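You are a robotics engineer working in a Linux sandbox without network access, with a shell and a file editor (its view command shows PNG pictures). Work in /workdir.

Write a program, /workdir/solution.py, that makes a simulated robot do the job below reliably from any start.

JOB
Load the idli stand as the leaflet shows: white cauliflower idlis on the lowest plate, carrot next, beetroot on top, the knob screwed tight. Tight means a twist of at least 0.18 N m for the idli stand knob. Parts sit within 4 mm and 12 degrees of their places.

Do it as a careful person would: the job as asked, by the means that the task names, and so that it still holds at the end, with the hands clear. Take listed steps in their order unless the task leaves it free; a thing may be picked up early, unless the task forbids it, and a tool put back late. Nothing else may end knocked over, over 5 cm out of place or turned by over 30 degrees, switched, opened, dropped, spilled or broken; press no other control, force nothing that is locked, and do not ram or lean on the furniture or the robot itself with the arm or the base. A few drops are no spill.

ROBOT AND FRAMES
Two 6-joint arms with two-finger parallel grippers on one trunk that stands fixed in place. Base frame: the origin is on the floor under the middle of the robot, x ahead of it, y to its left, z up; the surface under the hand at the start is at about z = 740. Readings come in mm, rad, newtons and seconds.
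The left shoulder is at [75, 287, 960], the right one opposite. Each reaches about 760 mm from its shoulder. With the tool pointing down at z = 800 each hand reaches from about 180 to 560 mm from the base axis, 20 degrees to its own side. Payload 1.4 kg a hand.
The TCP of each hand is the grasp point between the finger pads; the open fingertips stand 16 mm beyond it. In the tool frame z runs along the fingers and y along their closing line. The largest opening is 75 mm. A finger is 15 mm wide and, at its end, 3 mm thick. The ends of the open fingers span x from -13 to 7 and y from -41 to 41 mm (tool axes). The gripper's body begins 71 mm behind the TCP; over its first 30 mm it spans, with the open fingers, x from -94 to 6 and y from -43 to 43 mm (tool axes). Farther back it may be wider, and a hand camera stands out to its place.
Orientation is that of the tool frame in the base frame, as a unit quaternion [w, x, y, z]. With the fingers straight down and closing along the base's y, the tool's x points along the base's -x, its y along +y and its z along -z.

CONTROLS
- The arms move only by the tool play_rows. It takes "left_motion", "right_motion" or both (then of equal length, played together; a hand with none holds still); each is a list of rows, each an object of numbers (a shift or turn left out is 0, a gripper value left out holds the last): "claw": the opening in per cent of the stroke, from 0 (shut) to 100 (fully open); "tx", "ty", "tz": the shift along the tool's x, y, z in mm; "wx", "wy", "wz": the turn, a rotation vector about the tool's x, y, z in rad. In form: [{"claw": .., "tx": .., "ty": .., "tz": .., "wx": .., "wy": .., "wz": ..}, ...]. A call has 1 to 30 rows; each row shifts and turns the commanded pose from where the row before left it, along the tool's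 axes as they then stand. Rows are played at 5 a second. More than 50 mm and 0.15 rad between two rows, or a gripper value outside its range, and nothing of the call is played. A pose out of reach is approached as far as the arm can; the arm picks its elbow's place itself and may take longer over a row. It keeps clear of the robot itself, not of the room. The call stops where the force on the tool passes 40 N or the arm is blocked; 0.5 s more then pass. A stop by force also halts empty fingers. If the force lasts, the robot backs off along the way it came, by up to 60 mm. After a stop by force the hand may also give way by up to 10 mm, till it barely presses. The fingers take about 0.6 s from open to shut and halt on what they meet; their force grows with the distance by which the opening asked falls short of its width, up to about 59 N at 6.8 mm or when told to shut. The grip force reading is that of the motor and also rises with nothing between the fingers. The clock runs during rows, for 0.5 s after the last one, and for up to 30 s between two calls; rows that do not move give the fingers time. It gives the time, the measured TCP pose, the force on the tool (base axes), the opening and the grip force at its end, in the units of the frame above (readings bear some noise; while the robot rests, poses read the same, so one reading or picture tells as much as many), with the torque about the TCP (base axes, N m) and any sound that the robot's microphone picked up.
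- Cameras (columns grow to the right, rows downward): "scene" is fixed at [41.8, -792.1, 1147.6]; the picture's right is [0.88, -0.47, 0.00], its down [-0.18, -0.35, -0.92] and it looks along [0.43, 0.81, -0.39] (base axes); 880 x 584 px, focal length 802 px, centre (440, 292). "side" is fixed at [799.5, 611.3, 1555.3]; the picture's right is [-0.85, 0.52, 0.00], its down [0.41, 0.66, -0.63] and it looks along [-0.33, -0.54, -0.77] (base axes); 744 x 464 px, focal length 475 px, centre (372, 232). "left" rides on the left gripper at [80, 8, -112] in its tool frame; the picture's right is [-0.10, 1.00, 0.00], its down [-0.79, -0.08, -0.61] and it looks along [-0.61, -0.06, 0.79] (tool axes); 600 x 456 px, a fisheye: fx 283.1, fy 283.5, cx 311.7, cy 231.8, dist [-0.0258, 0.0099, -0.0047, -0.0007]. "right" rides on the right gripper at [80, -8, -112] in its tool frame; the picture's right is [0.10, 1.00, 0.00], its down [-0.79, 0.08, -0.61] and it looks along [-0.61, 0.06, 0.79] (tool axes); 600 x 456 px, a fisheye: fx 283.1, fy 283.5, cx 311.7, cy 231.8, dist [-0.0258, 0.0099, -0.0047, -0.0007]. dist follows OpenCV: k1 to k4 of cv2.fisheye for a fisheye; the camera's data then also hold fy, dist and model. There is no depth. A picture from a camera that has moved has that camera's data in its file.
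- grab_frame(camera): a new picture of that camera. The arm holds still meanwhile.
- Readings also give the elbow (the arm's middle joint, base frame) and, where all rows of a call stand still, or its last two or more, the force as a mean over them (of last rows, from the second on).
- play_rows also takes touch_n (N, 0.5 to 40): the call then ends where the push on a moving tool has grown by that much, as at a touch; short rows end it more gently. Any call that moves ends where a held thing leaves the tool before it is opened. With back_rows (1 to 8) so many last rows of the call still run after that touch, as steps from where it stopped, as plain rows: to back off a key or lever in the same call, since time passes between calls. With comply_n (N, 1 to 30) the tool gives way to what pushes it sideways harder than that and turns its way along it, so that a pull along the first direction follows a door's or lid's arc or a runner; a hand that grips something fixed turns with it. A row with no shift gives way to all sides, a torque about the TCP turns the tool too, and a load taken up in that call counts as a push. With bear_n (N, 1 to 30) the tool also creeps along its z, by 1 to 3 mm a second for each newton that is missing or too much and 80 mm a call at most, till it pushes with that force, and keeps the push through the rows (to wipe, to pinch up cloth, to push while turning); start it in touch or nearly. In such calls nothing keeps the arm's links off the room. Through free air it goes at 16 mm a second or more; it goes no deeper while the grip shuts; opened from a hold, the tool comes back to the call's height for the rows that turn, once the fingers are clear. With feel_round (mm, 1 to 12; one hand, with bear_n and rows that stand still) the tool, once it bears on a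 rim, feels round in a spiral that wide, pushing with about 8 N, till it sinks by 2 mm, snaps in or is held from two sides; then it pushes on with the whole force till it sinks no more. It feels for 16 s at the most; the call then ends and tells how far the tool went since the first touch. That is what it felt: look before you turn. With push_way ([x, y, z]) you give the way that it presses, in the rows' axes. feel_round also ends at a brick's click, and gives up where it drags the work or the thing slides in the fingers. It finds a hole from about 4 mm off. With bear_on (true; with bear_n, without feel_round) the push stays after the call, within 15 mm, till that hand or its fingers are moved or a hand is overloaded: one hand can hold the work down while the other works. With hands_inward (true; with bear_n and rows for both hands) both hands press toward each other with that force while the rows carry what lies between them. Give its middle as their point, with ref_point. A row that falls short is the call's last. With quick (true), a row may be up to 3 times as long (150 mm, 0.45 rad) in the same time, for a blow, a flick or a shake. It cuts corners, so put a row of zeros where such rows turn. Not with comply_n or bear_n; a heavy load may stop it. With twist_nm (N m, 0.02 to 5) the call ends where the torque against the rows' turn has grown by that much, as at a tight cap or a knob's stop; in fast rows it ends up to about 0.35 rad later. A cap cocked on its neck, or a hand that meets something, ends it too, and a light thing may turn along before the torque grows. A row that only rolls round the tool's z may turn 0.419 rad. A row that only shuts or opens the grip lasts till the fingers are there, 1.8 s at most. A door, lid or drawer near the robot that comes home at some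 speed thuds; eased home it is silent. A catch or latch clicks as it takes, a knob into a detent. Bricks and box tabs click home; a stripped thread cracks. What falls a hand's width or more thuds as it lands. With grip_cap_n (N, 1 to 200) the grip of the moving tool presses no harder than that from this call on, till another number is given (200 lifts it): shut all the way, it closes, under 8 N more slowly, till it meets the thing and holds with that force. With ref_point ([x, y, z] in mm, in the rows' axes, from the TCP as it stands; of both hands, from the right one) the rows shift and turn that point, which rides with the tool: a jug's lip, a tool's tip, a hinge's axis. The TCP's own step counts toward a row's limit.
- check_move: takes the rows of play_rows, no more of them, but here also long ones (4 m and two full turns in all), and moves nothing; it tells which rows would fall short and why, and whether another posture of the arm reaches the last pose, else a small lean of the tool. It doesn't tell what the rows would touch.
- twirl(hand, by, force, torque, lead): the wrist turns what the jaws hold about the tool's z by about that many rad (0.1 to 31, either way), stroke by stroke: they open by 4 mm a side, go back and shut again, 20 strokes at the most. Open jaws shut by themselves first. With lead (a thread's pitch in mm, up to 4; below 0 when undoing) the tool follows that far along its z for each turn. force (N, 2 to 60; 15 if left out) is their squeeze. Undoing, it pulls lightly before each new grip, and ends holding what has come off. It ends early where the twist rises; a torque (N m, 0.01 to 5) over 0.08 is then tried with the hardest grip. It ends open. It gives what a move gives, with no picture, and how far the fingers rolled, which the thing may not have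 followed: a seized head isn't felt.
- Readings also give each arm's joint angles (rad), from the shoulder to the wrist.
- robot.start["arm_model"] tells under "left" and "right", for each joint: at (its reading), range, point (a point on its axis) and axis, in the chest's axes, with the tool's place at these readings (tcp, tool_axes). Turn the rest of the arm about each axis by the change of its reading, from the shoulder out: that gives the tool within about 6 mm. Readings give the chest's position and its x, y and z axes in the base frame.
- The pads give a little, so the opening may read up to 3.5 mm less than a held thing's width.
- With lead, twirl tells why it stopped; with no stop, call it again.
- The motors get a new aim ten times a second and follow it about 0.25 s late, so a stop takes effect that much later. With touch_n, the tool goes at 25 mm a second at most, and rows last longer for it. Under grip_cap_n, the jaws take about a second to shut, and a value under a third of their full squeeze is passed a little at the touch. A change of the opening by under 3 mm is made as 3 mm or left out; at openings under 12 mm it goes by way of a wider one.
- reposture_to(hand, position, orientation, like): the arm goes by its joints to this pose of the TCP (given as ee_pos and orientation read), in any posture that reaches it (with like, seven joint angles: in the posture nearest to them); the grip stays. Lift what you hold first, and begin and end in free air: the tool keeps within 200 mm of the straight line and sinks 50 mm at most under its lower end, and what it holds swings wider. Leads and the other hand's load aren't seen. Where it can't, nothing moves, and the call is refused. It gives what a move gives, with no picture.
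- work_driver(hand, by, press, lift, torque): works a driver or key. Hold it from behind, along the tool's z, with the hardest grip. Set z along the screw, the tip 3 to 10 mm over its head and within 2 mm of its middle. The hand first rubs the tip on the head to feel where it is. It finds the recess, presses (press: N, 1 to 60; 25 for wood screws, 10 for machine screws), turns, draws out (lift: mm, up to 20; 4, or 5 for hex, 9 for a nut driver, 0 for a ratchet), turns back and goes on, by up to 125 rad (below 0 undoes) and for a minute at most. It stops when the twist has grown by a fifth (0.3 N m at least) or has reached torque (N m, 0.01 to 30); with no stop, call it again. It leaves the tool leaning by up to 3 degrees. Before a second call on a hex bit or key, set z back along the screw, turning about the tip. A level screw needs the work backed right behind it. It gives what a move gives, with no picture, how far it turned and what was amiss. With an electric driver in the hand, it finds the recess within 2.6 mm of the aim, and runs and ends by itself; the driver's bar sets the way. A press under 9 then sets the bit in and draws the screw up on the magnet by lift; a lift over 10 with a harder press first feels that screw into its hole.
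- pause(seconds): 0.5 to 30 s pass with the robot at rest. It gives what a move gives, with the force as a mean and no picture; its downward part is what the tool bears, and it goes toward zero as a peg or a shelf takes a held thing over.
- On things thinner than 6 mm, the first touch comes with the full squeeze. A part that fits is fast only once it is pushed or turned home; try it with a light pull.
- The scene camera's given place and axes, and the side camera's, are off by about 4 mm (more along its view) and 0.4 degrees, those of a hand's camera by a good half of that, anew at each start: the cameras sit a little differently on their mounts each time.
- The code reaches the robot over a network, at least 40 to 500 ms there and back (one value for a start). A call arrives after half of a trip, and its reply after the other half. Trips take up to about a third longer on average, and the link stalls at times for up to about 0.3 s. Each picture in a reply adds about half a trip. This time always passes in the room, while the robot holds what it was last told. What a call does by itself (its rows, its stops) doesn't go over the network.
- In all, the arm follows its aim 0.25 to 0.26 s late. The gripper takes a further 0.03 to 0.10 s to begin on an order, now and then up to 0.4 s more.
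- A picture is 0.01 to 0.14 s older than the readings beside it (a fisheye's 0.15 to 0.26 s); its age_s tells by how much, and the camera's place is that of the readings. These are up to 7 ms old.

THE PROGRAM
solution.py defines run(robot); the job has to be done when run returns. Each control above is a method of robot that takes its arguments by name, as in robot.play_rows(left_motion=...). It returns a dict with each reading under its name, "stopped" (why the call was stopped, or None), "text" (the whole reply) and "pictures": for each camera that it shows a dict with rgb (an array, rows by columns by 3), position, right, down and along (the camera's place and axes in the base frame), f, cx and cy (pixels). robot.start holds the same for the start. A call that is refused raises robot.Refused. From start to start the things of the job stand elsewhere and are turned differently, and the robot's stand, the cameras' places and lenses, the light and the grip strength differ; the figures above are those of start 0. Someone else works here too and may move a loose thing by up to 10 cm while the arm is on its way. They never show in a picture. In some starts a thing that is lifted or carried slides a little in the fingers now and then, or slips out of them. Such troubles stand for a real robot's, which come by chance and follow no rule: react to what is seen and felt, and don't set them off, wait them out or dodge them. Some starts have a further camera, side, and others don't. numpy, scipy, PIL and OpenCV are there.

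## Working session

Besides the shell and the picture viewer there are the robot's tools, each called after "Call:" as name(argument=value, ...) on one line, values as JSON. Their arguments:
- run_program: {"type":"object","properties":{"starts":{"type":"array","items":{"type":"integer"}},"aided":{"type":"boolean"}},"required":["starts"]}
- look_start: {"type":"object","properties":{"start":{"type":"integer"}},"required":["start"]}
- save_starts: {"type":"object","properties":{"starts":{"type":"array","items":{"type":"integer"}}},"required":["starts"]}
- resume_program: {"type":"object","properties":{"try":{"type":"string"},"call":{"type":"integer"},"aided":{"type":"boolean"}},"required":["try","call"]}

Start 0 reads:
t: 0.0
left_ee_pos: [257.4, 88.6, 1002.9]
left_orientation: [0.002, 0.002, 1.0, -0.009]
left_wrist_force: [-0.1, 0.3, 0.1]
left_wrist_torque: [-0.03, 0.03, 0.0]
left_finger_gap: 74.9
left_gripper_force: 0.0
left_joint angles: [0.714, 0.176, 0.0, 1.543, 1.408, 1.559, 0.709]
left_elbow: [110.0, 257.1, 1220.0]
right_ee_pos: [309.1, -124.0, 963.4]
right_orientation: [0.002, -0.004, 1.0, 0.008]
right_wrist_force: [-0.2, -0.5, 0.1]
right_wrist_torque: [0.01, 0.0, 0.02]
right_finger_gap: 74.9
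right_gripper_force: 0.1
right_joint angles: [0.536, 0.258, 0.0, 1.599, 1.274, 1.559, 0.529]
right_elbow: [135.0, -255.2, 1215.0]
chest position: [-0.0, 0.2, 960.0]
chest axes: [[1.0, 0.0, 0.0], [0.0, 1.0, 0.0], [0.0, 0.0, 1.0]]
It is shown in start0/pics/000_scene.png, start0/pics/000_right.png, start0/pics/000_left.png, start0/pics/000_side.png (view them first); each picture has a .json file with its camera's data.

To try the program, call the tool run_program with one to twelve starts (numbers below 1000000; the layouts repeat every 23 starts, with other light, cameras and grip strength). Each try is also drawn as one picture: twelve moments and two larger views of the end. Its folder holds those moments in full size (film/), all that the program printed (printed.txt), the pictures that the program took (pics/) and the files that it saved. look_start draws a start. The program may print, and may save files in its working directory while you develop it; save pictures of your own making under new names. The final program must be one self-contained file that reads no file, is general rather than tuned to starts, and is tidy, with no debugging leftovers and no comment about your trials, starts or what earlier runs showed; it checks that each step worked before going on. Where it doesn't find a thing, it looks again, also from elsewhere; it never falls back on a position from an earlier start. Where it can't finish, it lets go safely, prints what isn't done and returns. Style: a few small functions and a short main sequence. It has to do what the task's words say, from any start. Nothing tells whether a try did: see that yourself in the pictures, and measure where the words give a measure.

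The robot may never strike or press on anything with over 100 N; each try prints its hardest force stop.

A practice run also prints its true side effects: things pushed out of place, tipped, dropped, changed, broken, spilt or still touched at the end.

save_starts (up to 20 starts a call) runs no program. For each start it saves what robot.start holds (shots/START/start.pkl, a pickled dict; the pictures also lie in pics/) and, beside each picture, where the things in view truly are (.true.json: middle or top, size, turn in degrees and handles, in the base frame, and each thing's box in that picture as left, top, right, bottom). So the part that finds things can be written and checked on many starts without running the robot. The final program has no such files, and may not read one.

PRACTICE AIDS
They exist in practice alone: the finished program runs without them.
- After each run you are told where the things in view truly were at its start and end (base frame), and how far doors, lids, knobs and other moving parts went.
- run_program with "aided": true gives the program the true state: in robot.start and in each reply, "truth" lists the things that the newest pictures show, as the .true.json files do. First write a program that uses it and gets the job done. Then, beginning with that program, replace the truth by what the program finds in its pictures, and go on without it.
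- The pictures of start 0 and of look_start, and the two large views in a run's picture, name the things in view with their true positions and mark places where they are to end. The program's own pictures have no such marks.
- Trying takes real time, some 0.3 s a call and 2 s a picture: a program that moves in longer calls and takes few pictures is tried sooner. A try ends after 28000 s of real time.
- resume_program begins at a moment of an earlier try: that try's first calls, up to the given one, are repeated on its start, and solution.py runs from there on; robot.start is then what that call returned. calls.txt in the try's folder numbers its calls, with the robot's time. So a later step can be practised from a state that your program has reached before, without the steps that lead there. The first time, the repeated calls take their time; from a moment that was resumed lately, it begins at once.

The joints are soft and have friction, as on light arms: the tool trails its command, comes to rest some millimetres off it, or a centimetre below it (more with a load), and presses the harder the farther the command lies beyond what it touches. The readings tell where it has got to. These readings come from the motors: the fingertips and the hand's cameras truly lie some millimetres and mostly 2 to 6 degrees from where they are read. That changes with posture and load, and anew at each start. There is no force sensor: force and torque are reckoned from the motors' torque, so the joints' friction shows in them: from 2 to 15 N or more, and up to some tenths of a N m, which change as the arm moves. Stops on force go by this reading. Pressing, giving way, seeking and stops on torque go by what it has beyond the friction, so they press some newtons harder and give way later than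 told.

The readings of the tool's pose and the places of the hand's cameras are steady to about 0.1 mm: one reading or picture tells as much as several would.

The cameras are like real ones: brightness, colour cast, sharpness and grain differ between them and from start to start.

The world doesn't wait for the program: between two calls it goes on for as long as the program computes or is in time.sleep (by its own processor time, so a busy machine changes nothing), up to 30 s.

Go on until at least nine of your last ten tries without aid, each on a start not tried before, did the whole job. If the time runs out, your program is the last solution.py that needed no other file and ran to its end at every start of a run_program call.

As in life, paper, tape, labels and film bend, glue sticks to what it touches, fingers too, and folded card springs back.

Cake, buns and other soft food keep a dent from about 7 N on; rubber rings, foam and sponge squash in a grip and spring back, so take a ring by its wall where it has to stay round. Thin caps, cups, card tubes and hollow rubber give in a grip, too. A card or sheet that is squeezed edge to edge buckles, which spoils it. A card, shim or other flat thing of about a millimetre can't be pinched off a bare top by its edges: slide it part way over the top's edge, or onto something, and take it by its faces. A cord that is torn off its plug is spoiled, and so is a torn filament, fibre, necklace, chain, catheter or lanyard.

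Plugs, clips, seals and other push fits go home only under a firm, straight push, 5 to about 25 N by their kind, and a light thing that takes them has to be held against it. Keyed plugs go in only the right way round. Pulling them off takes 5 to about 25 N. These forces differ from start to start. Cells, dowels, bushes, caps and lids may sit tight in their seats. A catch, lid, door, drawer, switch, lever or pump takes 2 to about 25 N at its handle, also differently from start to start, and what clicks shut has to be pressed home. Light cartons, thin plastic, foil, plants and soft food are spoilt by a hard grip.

```bash
cd /workdir; ls -laR . | head -50; for f in start0/pics/*.json; do echo $f; cat $f; echo; done; nproc; free -g; python3 -V
```

```text
.:
total 16
drwxr-xr-x  4 agent agent 4096 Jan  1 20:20 .
drwxr-xr-x 22 root  root  4096 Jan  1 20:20 ..
drwxr-xr-x  2 agent agent 4096 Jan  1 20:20 pics
drwxr-xr-x  3 agent agent 4096 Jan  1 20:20 start0

./pics:
total 8
drwxr-xr-x 2 agent agent 4096 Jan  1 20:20 .
drwxr-xr-x 4 agent agent 4096 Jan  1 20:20 ..

./start0:
total 12
drwxr-xr-x 3 agent agent 4096 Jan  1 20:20 .
drwxr-xr-x 4 agent agent 4096 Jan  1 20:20 ..
drwxr-xr-x 2 agent agent 4096 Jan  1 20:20 pics

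./start0/pics:
total 2056
drwxr-xr-x 2 agent agent   4096 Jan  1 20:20 .
drwxr-xr-x 3 agent agent   4096 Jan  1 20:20 ..
-rw-r--r-- 1 agent agent    275 Jan  1  1970 000_left.json
-rw-r--r-- 1 agent agent 361850 Jan  1  1970 000_left.png
-rw-r--r-- 1 agent agent    275 Jan  1  1970 000_right.json
-rw-r--r-- 1 agent agent 415706 Jan  1  1970 000_right.png
-rw-r--r-- 1 agent agent    195 Jan  1  1970 000_scene.json
-rw-r--r-- 1 agent agent 822155 Jan  1  1970 000_scene.png
-rw-r--r-- 1 agent agent    194 Jan  1  1970 000_side.json
-rw-r--r-- 1 agent agent 471733 Jan  1  1970 000_side.png
start0/pics/000_left.json
{"position": [176.5, 98.3, 1114.3], "right": [0.1034, 0.9945, -0.0182], "down": [0.7833, -0.0701, 0.6176], "along": [0.6129, -0.0781, -0.7862], "f": 283.1, "cx": 311.7, "cy": 231.8, "fy": 283.5, "dist": [-0.0258, 0.0099, -0.0047, -0.0007], "model": "fisheye", "age_s": 0.159}
start0/pics/000_right.json
{"position": [228.4, -134.3, 1074.1], "right": [-0.1041, 0.9944, 0.0149], "down": [0.7829, 0.0727, 0.6178], "along": [0.6134, 0.0759, -0.7862], "f": 283.1, "cx": 311.7, "cy": 231.8, "fy": 283.5, "dist": [-0.0258, 0.0099, -0.0047, -0.0007], "model": "fisheye", "age_s": 0.195}
start0/pics/000_scene.json
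{"position": [41.8, -792.1, 1147.6], "right": [0.8829, -0.4695, 0.0], "down": [-0.1839, -0.3458, -0.9201], "along": [0.432, 0.8124, -0.3917], "f": 802.2, "cx": 440.0, "cy": 292.0, "age_s": 0.057}
start0/pics/000_side.json
{"position": [799.5, 611.3, 1555.3], "right": [-0.8513, 0.5248, 0.0], "down": [0.4061, 0.6588, -0.6332], "along": [-0.3323, -0.539, -0.774], "f": 475.4, "cx": 372.0, "cy": 232.0, "age_s": 0.065}
2
               total        used        free      shared  buff/cache   available
Mem:               3           0           3           0           0           3
Swap:              0           0           0
Python 3.13.15
```

View /workdir/start0/pics/000_scene.png

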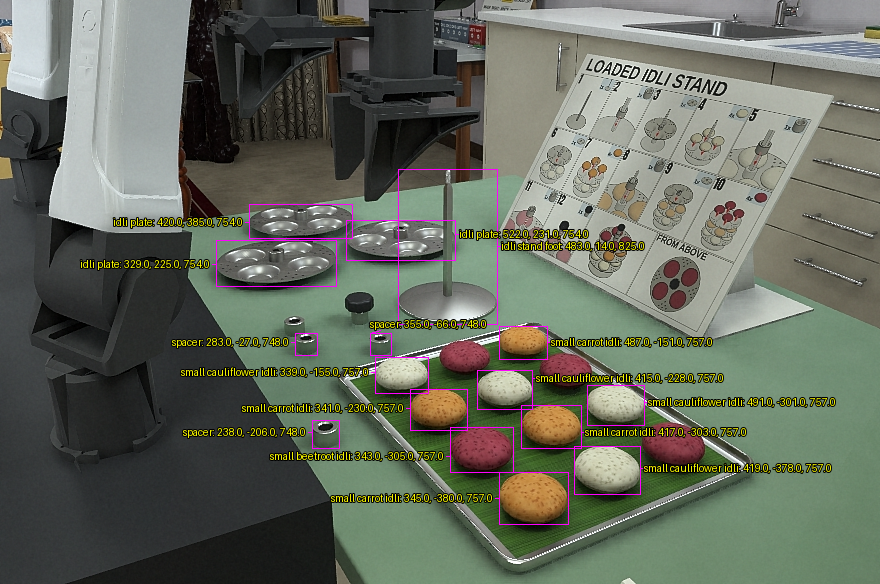

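View /workdir/start0/pics/000_right.png

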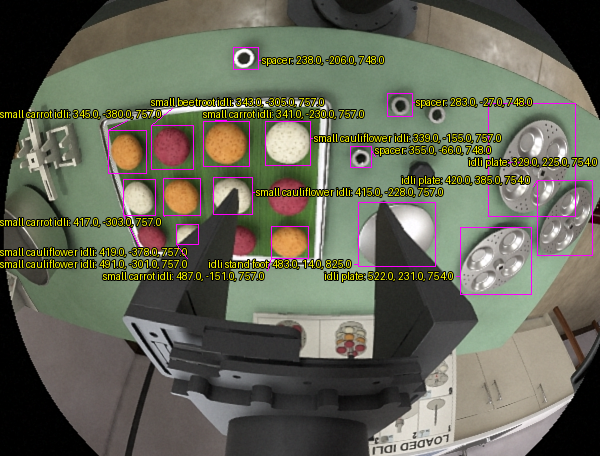

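View /workdir/start0/pics/000_left.png

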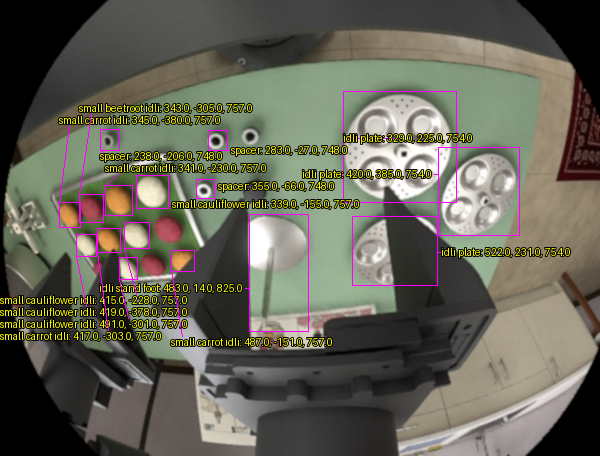

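View /workdir/start0/pics/000_side.png

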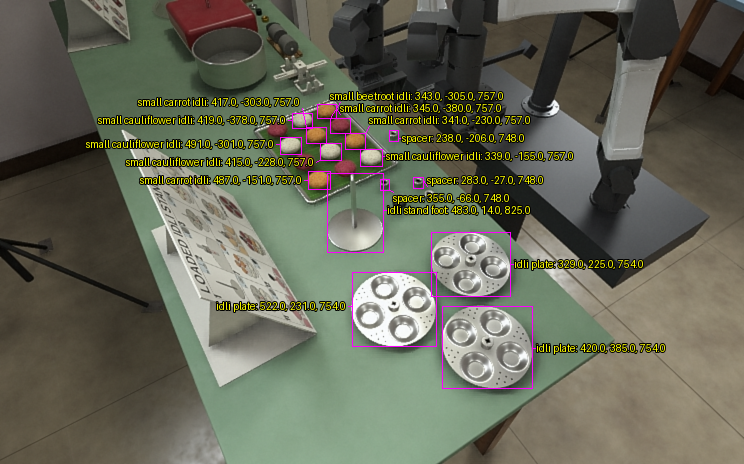

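Call:
save_starts(starts=[0,1,2,3,4,5,6,7,8,9,10,11,12,13,14,15,16,17,18,19])

```text
shots/0: start.pkl, pics/000_scene.true.json, pics/000_right.true.json, pics/000_left.true.json, pics/000_side.true.json
shots/1: start.pkl, pics/000_scene.true.json, pics/000_right.true.json, pics/000_left.true.json, pics/000_side.true.json
shots/2: start.pkl, pics/000_scene.true.json, pics/000_right.true.json, pics/000_left.true.json, pics/000_side.true.json
shots/3: start.pkl, pics/000_scene.true.json, pics/000_right.true.json, pics/000_left.true.json, pics/000_side.true.json
shots/4: start.pkl, pics/000_scene.true.json, pics/000_right.true.json, pics/000_left.true.json, pics/000_side.true.json
shots/5: start.pkl, pics/000_scene.true.json, pics/000_right.true.json, pics/000_left.true.json, pics/000_side.true.json
shots/6: start.pkl, pics/000_scene.true.json, pics/000_right.true.json, pics/000_left.true.json, pics/000_side.true.json
shots/7: start.pkl, pics/000_scene.true.json, pics/000_right.true.json, pics/000_left.true.json, pics/000_side.true.json
shots/8: start.pkl, pics/000_scene.true.json, pics/000_right.true.json, pics/000_left.true.json, pics/000_side.true.json
shots/9: start.pkl, pics/000_scene.true.json, pics/000_right.true.json, pics/000_left.true.json, pics/000_side.true.json
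shots/10: start.pkl, pics/000_scene.true.json, pics/000_right.true.json, pics/000_left.true.json, pics/000_side.true.json
shots/11: start.pkl, pics/000_scene.true.json, pics/000_right.true.json, pics/000_left.true.json, pics/000_side.true.json
shots/12: start.pkl, pics/000_scene.true.json, pics/000_right.true.json, pics/000_left.true.json, pics/000_side.true.json
shots/13: start.pkl, pics/000_scene.true.json, pics/000_right.true.json, pics/000_left.true.json, pics/000_side.true.json
shots/14: start.pkl, pics/000_scene.true.json, pics/000_right.true.json, pics/000_left.true.json, pics/000_side.true.json
shots/15: start.pkl, pics/000_scene.true.json, pics/000_right.true.json, pics/000_left.true.json, pics/000_side.true.json
shots/16: start.pkl, pics/000_scene.true.json, pics/000_right.true.json, pics/000_left.true.json, pics/000_side.true.json
shots/17: start.pkl, pics/000_scene.true.json, pics/000_right.true.json, pics/000_left.true.json, pics/000_side.true.json
shots/18: start.pkl, pics/000_scene.true.json, pics/000_right.true.json, pics/000_left.true.json, pics/000_side.true.json
shots/19: start.pkl, pics/000_scene.true.json, pics/000_right.true.json, pics/000_left.true.json, pics/000_side.true.json
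```

Call:
save_starts(starts=[20,21,22,23,24,25,26,27,28,29,30,31,32,33,34,35,36,37,38,39])

```text
shots/20: start.pkl, pics/000_scene.true.json, pics/000_right.true.json, pics/000_left.true.json, pics/000_side.true.json
shots/21: start.pkl, pics/000_scene.true.json, pics/000_right.true.json, pics/000_left.true.json, pics/000_side.true.json
shots/22: start.pkl, pics/000_scene.true.json, pics/000_right.true.json, pics/000_left.true.json, pics/000_side.true.json
shots/23: start.pkl, pics/000_scene.true.json, pics/000_right.true.json, pics/000_left.true.json, pics/000_side.true.json
shots/24: start.pkl, pics/000_scene.true.json, pics/000_right.true.json, pics/000_left.true.json, pics/000_side.true.json
shots/25: start.pkl, pics/000_scene.true.json, pics/000_right.true.json, pics/000_left.true.json, pics/000_side.true.json
shots/26: start.pkl, pics/000_scene.true.json, pics/000_right.true.json, pics/000_left.true.json, pics/000_side.true.json
shots/27: start.pkl, pics/000_scene.true.json, pics/000_right.true.json, pics/000_left.true.json, pics/000_side.true.json
shots/28: start.pkl, pics/000_scene.true.json, pics/000_right.true.json, pics/000_left.true.json, pics/000_side.true.json
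shots/29: start.pkl, pics/000_scene.true.json, pics/000_right.true.json, pics/000_left.true.json, pics/000_side.true.json
shots/30: start.pkl, pics/000_scene.true.json, pics/000_right.true.json, pics/000_left.true.json, pics/000_side.true.json
shots/31: start.pkl, pics/000_scene.true.json, pics/000_right.true.json, pics/000_left.true.json, pics/000_side.true.json
shots/32: start.pkl, pics/000_scene.true.json, pics/000_right.true.json, pics/000_left.true.json, pics/000_side.true.json
shots/33: start.pkl, pics/000_scene.true.json, pics/000_right.true.json, pics/000_left.true.json, pics/000_side.true.json
shots/34: start.pkl, pics/000_scene.true.json, pics/000_right.true.json, pics/000_left.true.json, pics/000_side.true.json
shots/35: start.pkl, pics/000_scene.true.json, pics/000_right.true.json, pics/000_left.true.json, pics/000_side.true.json
shots/36: start.pkl, pics/000_scene.true.json, pics/000_right.true.json, pics/000_left.true.json, pics/000_side.true.json
shots/37: start.pkl, pics/000_scene.true.json, pics/000_right.true.json, pics/000_left.true.json, pics/000_side.true.json
shots/38: start.pkl, pics/000_scene.true.json, pics/000_right.true.json, pics/000_left.true.json, pics/000_side.true.json
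shots/39: start.pkl, pics/000_scene.true.json, pics/000_right.true.json, pics/000_left.true.json, pics/000_side.true.json
```

```bash
cd /workdir; ls -R shots/0; for c in scene right left side; do echo $c; python3 -c "
import json
d=json.load(open('shots/0/pics/000_$c.true.json'))
print(type(d))
for t in (d if isinstance(d,list) else d.items()): print(t)
"; done; python3 -c "
import pickle
s=pickle.load(open('shots/0/start.pkl','rb'))
for k,v in s.items():
    if k!='pictures': print(k,':',v)
for k,v in s['pictures'].items(): print(k,{a:(b if a!='rgb' else b.shape) for a,b in v.items()})
"; pip list 2>/dev/null
```

```text
shots/0:
pics
start.pkl

shots/0/pics:
000_left.json
000_left.png
000_left.true.json
000_right.json
000_right.png
000_right.true.json
000_scene.json
000_scene.png
000_scene.true.json
000_side.json
000_side.png
000_side.true.json
scene
<class 'dict'>
('time_s', 0.0)
('things', [{'name': 'idli stand foot', 'centre': [483.0, 14.0, 825.0], 'size': [124.0, 124.0, 171.0], 'yaw': -86.0, 'tilt': 0, 'foot_top_z': [740.0, 911.0], 'box': [398, 169, 497, 324]}, {'name': 'spacer', 'centre': [238.0, -206.0, 748.0], 'size': [23.0, 23.0, 16.0], 'yaw': -54.0, 'tilt': 0, 'foot_top_z': [740.0, 756.0], 'box': [312, 420, 339, 448]}, {'name': 'idli plate', 'centre': [329.0, 225.0, 754.0], 'size': [161.0, 161.0, 28.0], 'yaw': -91.0, 'tilt': 0, 'foot_top_z': [740.0, 768.0], 'box': [216, 240, 336, 286]}, {'name': 'small cauliflower idli', 'centre': [339.0, -155.0, 757.0], 'size': [52.0, 52.0, 27.0], 'yaw': -99.0, 'tilt': 0, 'foot_top_z': [744.0, 771.0], 'box': [375, 357, 428, 393]}, {'name': 'small cauliflower idli', 'centre': [415.0, -228.0, 757.0], 'size': [52.0, 52.0, 27.0], 'yaw': 6.0, 'tilt': 0, 'foot_top_z': [744.0, 771.0], 'box': [477, 370, 532, 409]}, {'name': 'small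 cauliflower idli', 'centre': [419.0, -378.0, 757.0], 'size': [52.0, 52.0, 27.0], 'yaw': -67.0, 'tilt': 0, 'foot_top_z': [744.0, 771.0], 'box': [574, 446, 640, 494]}, {'name': 'small cauliflower idli', 'centre': [491.0, -301.0, 757.0], 'size': [52.0, 52.0, 27.0], 'yaw': 158.0, 'tilt': 0, 'foot_top_z': [744.0, 771.0], 'box': [587, 385, 644, 425]}, {'name': 'spacer', 'centre': [283.0, -27.0, 748.0], 'size': [23.0, 23.0, 16.0], 'yaw': -108.0, 'tilt': 0, 'foot_top_z': [740.0, 756.0], 'box': [295, 333, 317, 355]}, {'name': 'idli plate', 'centre': [522.0, 231.0, 754.0], 'size': [161.0, 161.0, 28.0], 'yaw': -56.0, 'tilt': 0, 'foot_top_z': [740.0, 768.0], 'box': [346, 220, 455, 260]}, {'name': 'small carrot idli', 'centre': [341.0, -230.0, 757.0], 'size': [52.0, 52.0, 27.0], 'yaw': 158.0, 'tilt': 0, 'foot_top_z': [744.0, 771.0], 'box': [410, 389, 467, 430]}, {'name': 'small carrot idli', 'centre': [345.0, -380.0, 757.0], 'size': [52.0, 52.0, 27.0], 'yaw': -156.0, 'tilt': 0, 'foot_top_z': [744.0, 771.0], 'box': [499, 472, 568, 524]}, {'name': 'small carrot idli', 'centre': [417.0, -303.0, 757.0], 'size': [52.0, 52.0, 27.0], 'yaw': 102.0, 'tilt': 0, 'foot_top_z': [744.0, 771.0], 'box': [521, 405, 581, 448]}, {'name': 'small carrot idli', 'centre': [487.0, -151.0, 757.0], 'size': [52.0, 52.0, 27.0], 'yaw': -39.0, 'tilt': 0, 'foot_top_z': [744.0, 771.0], 'box': [499, 326, 547, 359]}, {'name': 'spacer', 'centre': [355.0, -66.0, 748.0], 'size': [23.0, 23.0, 16.0], 'yaw': 67.0, 'tilt': 0, 'foot_top_z': [740.0, 756.0], 'box': [370, 333, 391, 355]}, {'name': 'idli plate', 'centre': [420.0, 385.0, 754.0], 'size': [161.0, 161.0, 28.0], 'yaw': -105.0, 'tilt': 0, 'foot_top_z': [740.0, 768.0], 'box': [249, 204, 352, 238]}, {'name': 'small beetroot idli', 'centre': [343.0, -305.0, 757.0], 'size':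 [52.0, 52.0, 27.0], 'yaw': 78.0, 'tilt': 0, 'foot_top_z': [744.0, 771.0], 'box': [450, 427, 513, 472]}])
right
<class 'dict'>
('time_s', 0.0)
('things', [{'name': 'idli stand foot', 'centre': [483.0, 14.0, 825.0], 'size': [124.0, 124.0, 171.0], 'yaw': -86.0, 'tilt': 0, 'foot_top_z': [740.0, 911.0], 'box': [358, 202, 435, 266]}, {'name': 'spacer', 'centre': [238.0, -206.0, 748.0], 'size': [23.0, 23.0, 16.0], 'yaw': -54.0, 'tilt': 0, 'foot_top_z': [740.0, 756.0], 'box': [233, 47, 258, 69]}, {'name': 'idli plate', 'centre': [329.0, 225.0, 754.0], 'size': [161.0, 161.0, 28.0], 'yaw': -91.0, 'tilt': 0, 'foot_top_z': [740.0, 768.0], 'box': [488, 103, 575, 216]}, {'name': 'small cauliflower idli', 'centre': [339.0, -155.0, 757.0], 'size': [52.0, 52.0, 27.0], 'yaw': -99.0, 'tilt': 0, 'foot_top_z': [744.0, 771.0], 'box': [265, 121, 310, 165]}, {'name': 'small cauliflower idli', 'centre': [415.0, -228.0, 757.0], 'size': [52.0, 52.0, 27.0], 'yaw': 6.0, 'tilt': 0, 'foot_top_z': [744.0, 771.0], 'box': [213, 177, 252, 214]}, {'name': 'small cauliflower idli', 'centre': [419.0, -378.0, 757.0], 'size': [52.0, 52.0, 27.0], 'yaw': -67.0, 'tilt': 0, 'foot_top_z': [744.0, 771.0], 'box': [123, 179, 155, 215]}, {'name': 'small cauliflower idli', 'centre': [491.0, -301.0, 757.0], 'size': [52.0, 52.0, 27.0], 'yaw': 158.0, 'tilt': 0, 'foot_top_z': [744.0, 771.0], 'box': [176, 224, 198, 244]}, {'name': 'spacer', 'centre': [283.0, -27.0, 748.0], 'size': [23.0, 23.0, 16.0], 'yaw': -108.0, 'tilt': 0, 'foot_top_z': [740.0, 756.0], 'box': [387, 93, 412, 116]}, {'name': 'idli plate', 'centre': [522.0, 231.0, 754.0], 'size': [161.0, 161.0, 28.0], 'yaw': -56.0, 'tilt': 0, 'foot_top_z': [740.0, 768.0], 'box': [460, 227, 531, 294]}, {'name': 'small carrot idli', 'centre': [341.0, -230.0, 757.0], 'size': [52.0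, 52.0, 27.0], 'yaw': 158.0, 'tilt': 0, 'foot_top_z': [744.0, 771.0], 'box': [203, 121, 249, 166]}, {'name': 'small carrot idli', 'centre': [345.0, -380.0, 757.0], 'size': [52.0, 52.0, 27.0], 'yaw': -156.0, 'tilt': 0, 'foot_top_z': [744.0, 771.0], 'box': [108, 130, 146, 173]}, {'name': 'small carrot idli', 'centre': [417.0, -303.0, 757.0], 'size': [52.0, 52.0, 27.0], 'yaw': 102.0, 'tilt': 0, 'foot_top_z': [744.0, 771.0], 'box': [163, 178, 200, 215]}, {'name': 'small carrot idli', 'centre': [487.0, -151.0, 757.0], 'size': [52.0, 52.0, 27.0], 'yaw': -39.0, 'tilt': 0, 'foot_top_z': [744.0, 771.0], 'box': [271, 226, 308, 258]}, {'name': 'spacer', 'centre': [355.0, -66.0, 748.0], 'size': [23.0, 23.0, 16.0], 'yaw': 67.0, 'tilt': 0, 'foot_top_z': [740.0, 756.0], 'box': [350, 146, 371, 167]}, {'name': 'idli plate', 'centre': [420.0, 385.0, 754.0], 'size': [161.0, 161.0, 28.0], 'yaw': -105.0, 'tilt': 0, 'foot_top_z': [740.0, 768.0], 'box': [537, 180, 592, 255]}, {'name': 'small beetroot idli', 'centre': [343.0, -305.0, 757.0], 'size': [52.0, 52.0, 27.0], 'yaw': 78.0, 'tilt': 0, 'foot_top_z': [744.0, 771.0], 'box': [151, 125, 193, 169]}])
left
<class 'dict'>
('time_s', 0.0)
('things', [{'name': 'idli stand foot', 'centre': [483.0, 14.0, 825.0], 'size': [124.0, 124.0, 171.0], 'yaw': -86.0, 'tilt': 0, 'foot_top_z': [740.0, 911.0], 'box': [249, 214, 308, 331]}, {'name': 'spacer', 'centre': [238.0, -206.0, 748.0], 'size': [23.0, 23.0, 16.0], 'yaw': -54.0, 'tilt': 0, 'foot_top_z': [740.0, 756.0], 'box': [100, 129, 119, 150]}, {'name': 'idli plate', 'centre': [329.0, 225.0, 754.0], 'size': [161.0, 161.0, 28.0], 'yaw': -91.0, 'tilt': 0, 'foot_top_z': [740.0, 768.0], 'box': [343, 91, 456, 202]}, {'name': 'small cauliflower idli', 'centre': [339.0, -155.0, 757.0], 'size': [52.0, 52.0, 27.0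], 'yaw': -99.0, 'tilt': 0, 'foot_top_z': [744.0, 771.0], 'box': [136, 175, 168, 208]}, {'name': 'small cauliflower idli', 'centre': [415.0, -228.0, 757.0], 'size': [52.0, 52.0, 27.0], 'yaw': 6.0, 'tilt': 0, 'foot_top_z': [744.0, 771.0], 'box': [124, 222, 149, 248]}, {'name': 'small cauliflower idli', 'centre': [419.0, -378.0, 757.0], 'size': [52.0, 52.0, 27.0], 'yaw': -67.0, 'tilt': 0, 'foot_top_z': [744.0, 771.0], 'box': [76, 234, 96, 256]}, {'name': 'small cauliflower idli', 'centre': [491.0, -301.0, 757.0], 'size': [52.0, 52.0, 27.0], 'yaw': 158.0, 'tilt': 0, 'foot_top_z': [744.0, 771.0], 'box': [119, 257, 137, 279]}, {'name': 'spacer', 'centre': [283.0, -27.0, 748.0], 'size': [23.0, 23.0, 16.0], 'yaw': -108.0, 'tilt': 0, 'foot_top_z': [740.0, 756.0], 'box': [208, 130, 227, 150]}, {'name': 'idli plate', 'centre': [522.0, 231.0, 754.0], 'size': [161.0, 161.0, 28.0], 'yaw': -56.0, 'tilt': 0, 'foot_top_z': [740.0, 768.0], 'box': [352, 216, 437, 285]}, {'name': 'small carrot idli', 'centre': [341.0, -230.0, 757.0], 'size': [52.0, 52.0, 27.0], 'yaw': 158.0, 'tilt': 0, 'foot_top_z': [744.0, 771.0], 'box': [105, 185, 132, 215]}, {'name': 'small carrot idli', 'centre': [345.0, -380.0, 757.0], 'size': [52.0, 52.0, 27.0], 'yaw': -156.0, 'tilt': 0, 'foot_top_z': [744.0, 771.0], 'box': [59, 202, 80, 227]}, {'name': 'small carrot idli', 'centre': [417.0, -303.0, 757.0], 'size': [52.0, 52.0, 27.0], 'yaw': 102.0, 'tilt': 0, 'foot_top_z': [744.0, 771.0], 'box': [97, 228, 120, 252]}, {'name': 'small carrot idli', 'centre': [487.0, -151.0, 757.0], 'size': [52.0, 52.0, 27.0], 'yaw': -39.0, 'tilt': 0, 'foot_top_z': [744.0, 771.0], 'box': [171, 250, 194, 271]}, {'name': 'spacer', 'centre': [355.0, -66.0, 748.0], 'size': [23.0, 23.0, 16.0], 'yaw': 67.0, 'tilt': 0, 'foot_top_z': [740.0, 756.0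], 'box': [196, 179, 214, 198]}, {'name': 'idli plate', 'centre': [420.0, 385.0, 754.0], 'size': [161.0, 161.0, 28.0], 'yaw': -105.0, 'tilt': 0, 'foot_top_z': [740.0, 768.0], 'box': [438, 147, 519, 235]}, {'name': 'small beetroot idli', 'centre': [343.0, -305.0, 757.0], 'size': [52.0, 52.0, 27.0], 'yaw': 78.0, 'tilt': 0, 'foot_top_z': [744.0, 771.0], 'box': [79, 194, 103, 222]}])
side
<class 'dict'>
('time_s', 0.0)
('things', [{'name': 'idli stand foot', 'centre': [483.0, 14.0, 825.0], 'size': [124.0, 124.0, 171.0], 'yaw': -86.0, 'tilt': 0, 'foot_top_z': [740.0, 911.0], 'box': [327, 173, 383, 252]}, {'name': 'spacer', 'centre': [238.0, -206.0, 748.0], 'size': [23.0, 23.0, 16.0], 'yaw': -54.0, 'tilt': 0, 'foot_top_z': [740.0, 756.0], 'box': [389, 130, 398, 141]}, {'name': 'idli plate', 'centre': [329.0, 225.0, 754.0], 'size': [161.0, 161.0, 28.0], 'yaw': -91.0, 'tilt': 0, 'foot_top_z': [740.0, 768.0], 'box': [431, 232, 510, 296]}, {'name': 'small cauliflower idli', 'centre': [339.0, -155.0, 757.0], 'size': [52.0, 52.0, 27.0], 'yaw': -99.0, 'tilt': 0, 'foot_top_z': [744.0, 771.0], 'box': [360, 149, 382, 166]}, {'name': 'small cauliflower idli', 'centre': [415.0, -228.0, 757.0], 'size': [52.0, 52.0, 27.0], 'yaw': 6.0, 'tilt': 0, 'foot_top_z': [744.0, 771.0], 'box': [320, 143, 341, 160]}, {'name': 'small cauliflower idli', 'centre': [419.0, -378.0, 757.0], 'size': [52.0, 52.0, 27.0], 'yaw': -67.0, 'tilt': 0, 'foot_top_z': [744.0, 771.0], 'box': [292, 113, 312, 128]}, {'name': 'small cauliflower idli', 'centre': [491.0, -301.0, 757.0], 'size': [52.0, 52.0, 27.0], 'yaw': 158.0, 'tilt': 0, 'foot_top_z': [744.0, 771.0], 'box': [280, 137, 301, 154]}, {'name': 'spacer', 'centre': [283.0, -27.0, 748.0], 'size': [23.0, 23.0, 16.0], 'yaw': -108.0, 'tilt': 0, 'foot_top_z': [740.0, 756.0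], 'box': [413, 177, 423, 188]}, {'name': 'idli plate', 'centre': [522.0, 231.0, 754.0], 'size': [161.0, 161.0, 28.0], 'yaw': -56.0, 'tilt': 0, 'foot_top_z': [740.0, 768.0], 'box': [352, 272, 436, 346]}, {'name': 'small carrot idli', 'centre': [341.0, -230.0, 757.0], 'size': [52.0, 52.0, 27.0], 'yaw': 158.0, 'tilt': 0, 'foot_top_z': [744.0, 771.0], 'box': [345, 133, 365, 149]}, {'name': 'small carrot idli', 'centre': [345.0, -380.0, 757.0], 'size': [52.0, 52.0, 27.0], 'yaw': -156.0, 'tilt': 0, 'foot_top_z': [744.0, 771.0], 'box': [317, 104, 336, 118]}, {'name': 'small carrot idli', 'centre': [417.0, -303.0, 757.0], 'size': [52.0, 52.0, 27.0], 'yaw': 102.0, 'tilt': 0, 'foot_top_z': [744.0, 771.0], 'box': [306, 127, 326, 143]}, {'name': 'small carrot idli', 'centre': [487.0, -151.0, 757.0], 'size': [52.0, 52.0, 27.0], 'yaw': -39.0, 'tilt': 0, 'foot_top_z': [744.0, 771.0], 'box': [308, 171, 330, 189]}, {'name': 'spacer', 'centre': [355.0, -66.0, 748.0], 'size': [23.0, 23.0, 16.0], 'yaw': 67.0, 'tilt': 0, 'foot_top_z': [740.0, 756.0], 'box': [380, 179, 389, 190]}, {'name': 'idli plate', 'centre': [420.0, 385.0, 754.0], 'size': [161.0, 161.0, 28.0], 'yaw': -105.0, 'tilt': 0, 'foot_top_z': [740.0, 768.0], 'box': [442, 306, 532, 388]}, {'name': 'small beetroot idli', 'centre': [343.0, -305.0, 757.0], 'size': [52.0, 52.0, 27.0], 'yaw': 78.0, 'tilt': 0, 'foot_top_z': [744.0, 771.0], 'box': [330, 118, 350, 133]}])
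stopped : None
text : t: 0.0
left_ee_pos: [257.4, 88.6, 1002.9]
left_orientation: [0.002, 0.002, 1.0, -0.009]
left_wrist_force: [-0.1, 0.3, 0.1]
left_wrist_torque: [-0.03, 0.03, 0.0]
left_finger_gap: 74.9
left_gripper_force: 0.0
left_joint angles: [0.714, 0.176, 0.0, 1.543, 1.408, 1.559, 0.709]
left_elbow: [110.0, 257.1, 1220.0]
right_ee_pos: [309.1, -124.0, 963.4]
right_orientation: [0.002, -0.004, 1.0, 0.008]
right_wrist_force: [-0.2, -0.5, 0.1]
right_wrist_torque: [0.01, 0.0, 0.02]
right_finger_gap: 74.9
right_gripper_force: 0.1
right_joint angles: [0.536, 0.258, 0.0, 1.599, 1.274, 1.559, 0.529]
right_elbow: [135.0, -255.2, 1215.0]
chest position: [-0.0, 0.2, 960.0]
chest axes: [[1.0, 0.0, 0.0], [0.0, 1.0, 0.0], [0.0, 0.0, 1.0]]
t : 0.0
left_ee_pos : [257.4, 88.6, 1002.9]
left_orientation : [0.002, 0.002, 1.0, -0.009]
left_wrist_force : [-0.1, 0.3, 0.1]
left_wrist_torque : [-0.03, 0.03, 0.0]
left_finger_gap : 74.9
left_gripper_force : 0.0
left_joint angles : [0.714, 0.176, 0.0, 1.543, 1.408, 1.559, 0.709]
left_elbow : [110.0, 257.1, 1220.0]
right_ee_pos : [309.1, -124.0, 963.4]
right_orientation : [0.002, -0.004, 1.0, 0.008]
right_wrist_force : [-0.2, -0.5, 0.1]
right_wrist_torque : [0.01, 0.0, 0.02]
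right_finger_gap : 74.9
right_gripper_force : 0.1
right_joint angles : [0.536, 0.258, 0.0, 1.599, 1.274, 1.559, 0.529]
right_elbow : [135.0, -255.2, 1215.0]
chest position : [-0.0, 0.2, 960.0]
chest axes : [[1.0, 0.0, 0.0], [0.0, 1.0, 0.0], [0.0, 0.0, 1.0]]
arm_model : {'left': {'at': [0.71401, 0.17575, 0.0, 1.54235, 1.409, 1.5591, 0.70878], 'range': [[-2.58309, 3.01942], [-1.53589, 2.05949], [0.0, 0.0], [0.03491, 3.05433], [-1.53589, 1.53589], [0.03491, 3.10669], [-2.05949, 2.05949]], 'point': [[60.0, 300.0, -40.9], [75.1, 286.9, 0.0], [75.1, 286.9, 0.0], [110.0, 256.7, 259.9], [299.8, 92.2, 283.3], [330.5, 65.7, 209.9], [300.7, 90.9, 174.0]], 'axis': [[0.0, 0.0, -1.0], [0.6548, 0.7558, 0.0], [0.0, 0.0, 0.0], [0.6548, 0.7558, 0.0], [0.6548, 0.7558, 0.0], [0.7557, -0.6548, 0.0145], [-0.0034, 0.0183, 0.9998]], 'slides': [False, False, False, False, False, False, False], 'tcp': [257.2, 88.7, 42.9], 'tool_axes': [[-1.0, 0.0051, -0.0035], [0.0052, 0.9998, -0.0183], [0.0034, -0.0183, -0.9998]]}, 'right': {'at': [0.53599, 0.25813, 0.0, 1.59785, 1.27374, 1.5591, 0.52918], 'range': [[-2.58309, 3.01942], [-1.53589, 2.05949], [0.0, 0.0], [0.03491, 3.05433], [-1.53589, 1.53589], [0.03491, 3.10669], [-2.05949, 2.05949]], 'point': [[60.0, -300.0, -40.9], [77.2, -289.8, 0.0], [77.2, -289.8, 0.0], [135.1, -255.4, 255.3], [351.8, -126.7, 243.9], [386.5, -106.1, 170.4], [352.7, -125.7, 134.6]], 'axis': [[0.0, 0.0, 1.0], [-0.5107, 0.8598, 0.0], [0.0, 0.0, 0.0], [-0.5107, 0.8598, 0.0], [-0.5107, 0.8598, 0.0], [-0.8597, -0.5106, -0.0118], [0.0042, 0.016, -0.9999]], 'slides': [False, False, False, False, False, False, False], 'tcp': [309.2, -123.9, 3.4], 'tool_axes': [[-1.0, -0.0069, -0.0043], [-0.0069, 0.9999, 0.016], [0.0042, 0.016, -0.9999]]}}
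scene {'position': array([  41.8, -792.1, 1147.6]), 'right': array([ 0.8829, -0.4695,  0.    ]), 'down': array([-0.1839, -0.3458, -0.9201]), 'along': array([ 0.432 ,  0.8124, -0.3917]), 'f': 802.2, 'cx': 440.0, 'cy': 292.0, 'age_s': 0.057, 'rgb': (584, 880, 3)}
right {'position': array([ 228.4, -134.3, 1074.1]), 'right': array([-0.1041,  0.9944,  0.0149]), 'down': array([0.7829, 0.0727, 0.6178]), 'along': array([ 0.6134,  0.0759, -0.7862]), 'f': 283.1, 'cx': 311.7, 'cy': 231.8, 'fy': 283.5, 'dist': array([-0.0258,  0.0099, -0.0047, -0.0007]), 'model': 'fisheye', 'age_s': 0.195, 'rgb': (456, 600, 3)}
left {'position': array([ 176.5,   98.3, 1114.3]), 'right': array([ 0.1034,  0.9945, -0.0182]), 'down': array([ 0.7833, -0.0701,  0.6176]), 'along': array([ 0.6129, -0.0781, -0.7862]), 'f': 283.1, 'cx': 311.7, 'cy': 231.8, 'fy': 283.5, 'dist': array([-0.0258,  0.0099, -0.0047, -0.0007]), 'model': 'fisheye', 'age_s': 0.159, 'rgb': (456, 600, 3)}
side {'position': array([ 799.5,  611.3, 1555.3]), 'right': array([-0.8513,  0.5248,  0.    ]), 'down': array([ 0.4061,  0.6588, -0.6332]), 'along': array([-0.3323, -0.539 , -0.774 ]), 'f': 475.4, 'cx': 372.0, 'cy': 232.0, 'age_s': 0.065, 'rgb': (464, 744, 3)}
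```

```bash
cd /workdir; mkdir -p tmp; python3 -c "
from PIL import Image
im=Image.open('shots/0/pics/000_scene.png').crop((490,40,850,350)).resize((1440,1240),Image.LANCZOS); im.save('tmp/leaf.png')
ims=[Image.open(f'shots/{i}/pics/000_scene.png').resize((586,389)) for i in range(12)]
W=Image.new('RGB',(586*3,389*4))
for i,m in enumerate(ims): W.paste(m,((i%3)*586,(i//3)*389))
W.save('tmp/scenes.png')
"; python3 -c "import numpy,scipy,cv2;print(numpy.__version__,scipy.__version__,cv2.__version__)"; python3 -c "import matplotlib" ; python3 -c "import torch"; python3 -c "import sklearn"; python3 -c "import mujoco"; which gcc
```

```text
2.3.5 1.16.1 4.12.0Traceback (most recent call last):
  File "<string>", line 1, in <module>
    import matplotlib
ModuleNotFoundError: No module named 'matplotlib'
Traceback (most recent call last):
  File "<string>", line 1, in <module>
    import torch
ModuleNotFoundError: No module named 'torch'
Traceback (most recent call last):
  File "<string>", line 1, in <module>
    import sklearn
ModuleNotFoundError: No module named 'sklearn'
which: no gcc in (/usr/local/sbin:/usr/local/bin:/usr/sbin:/usr/bin:/sbin:/bin)
```

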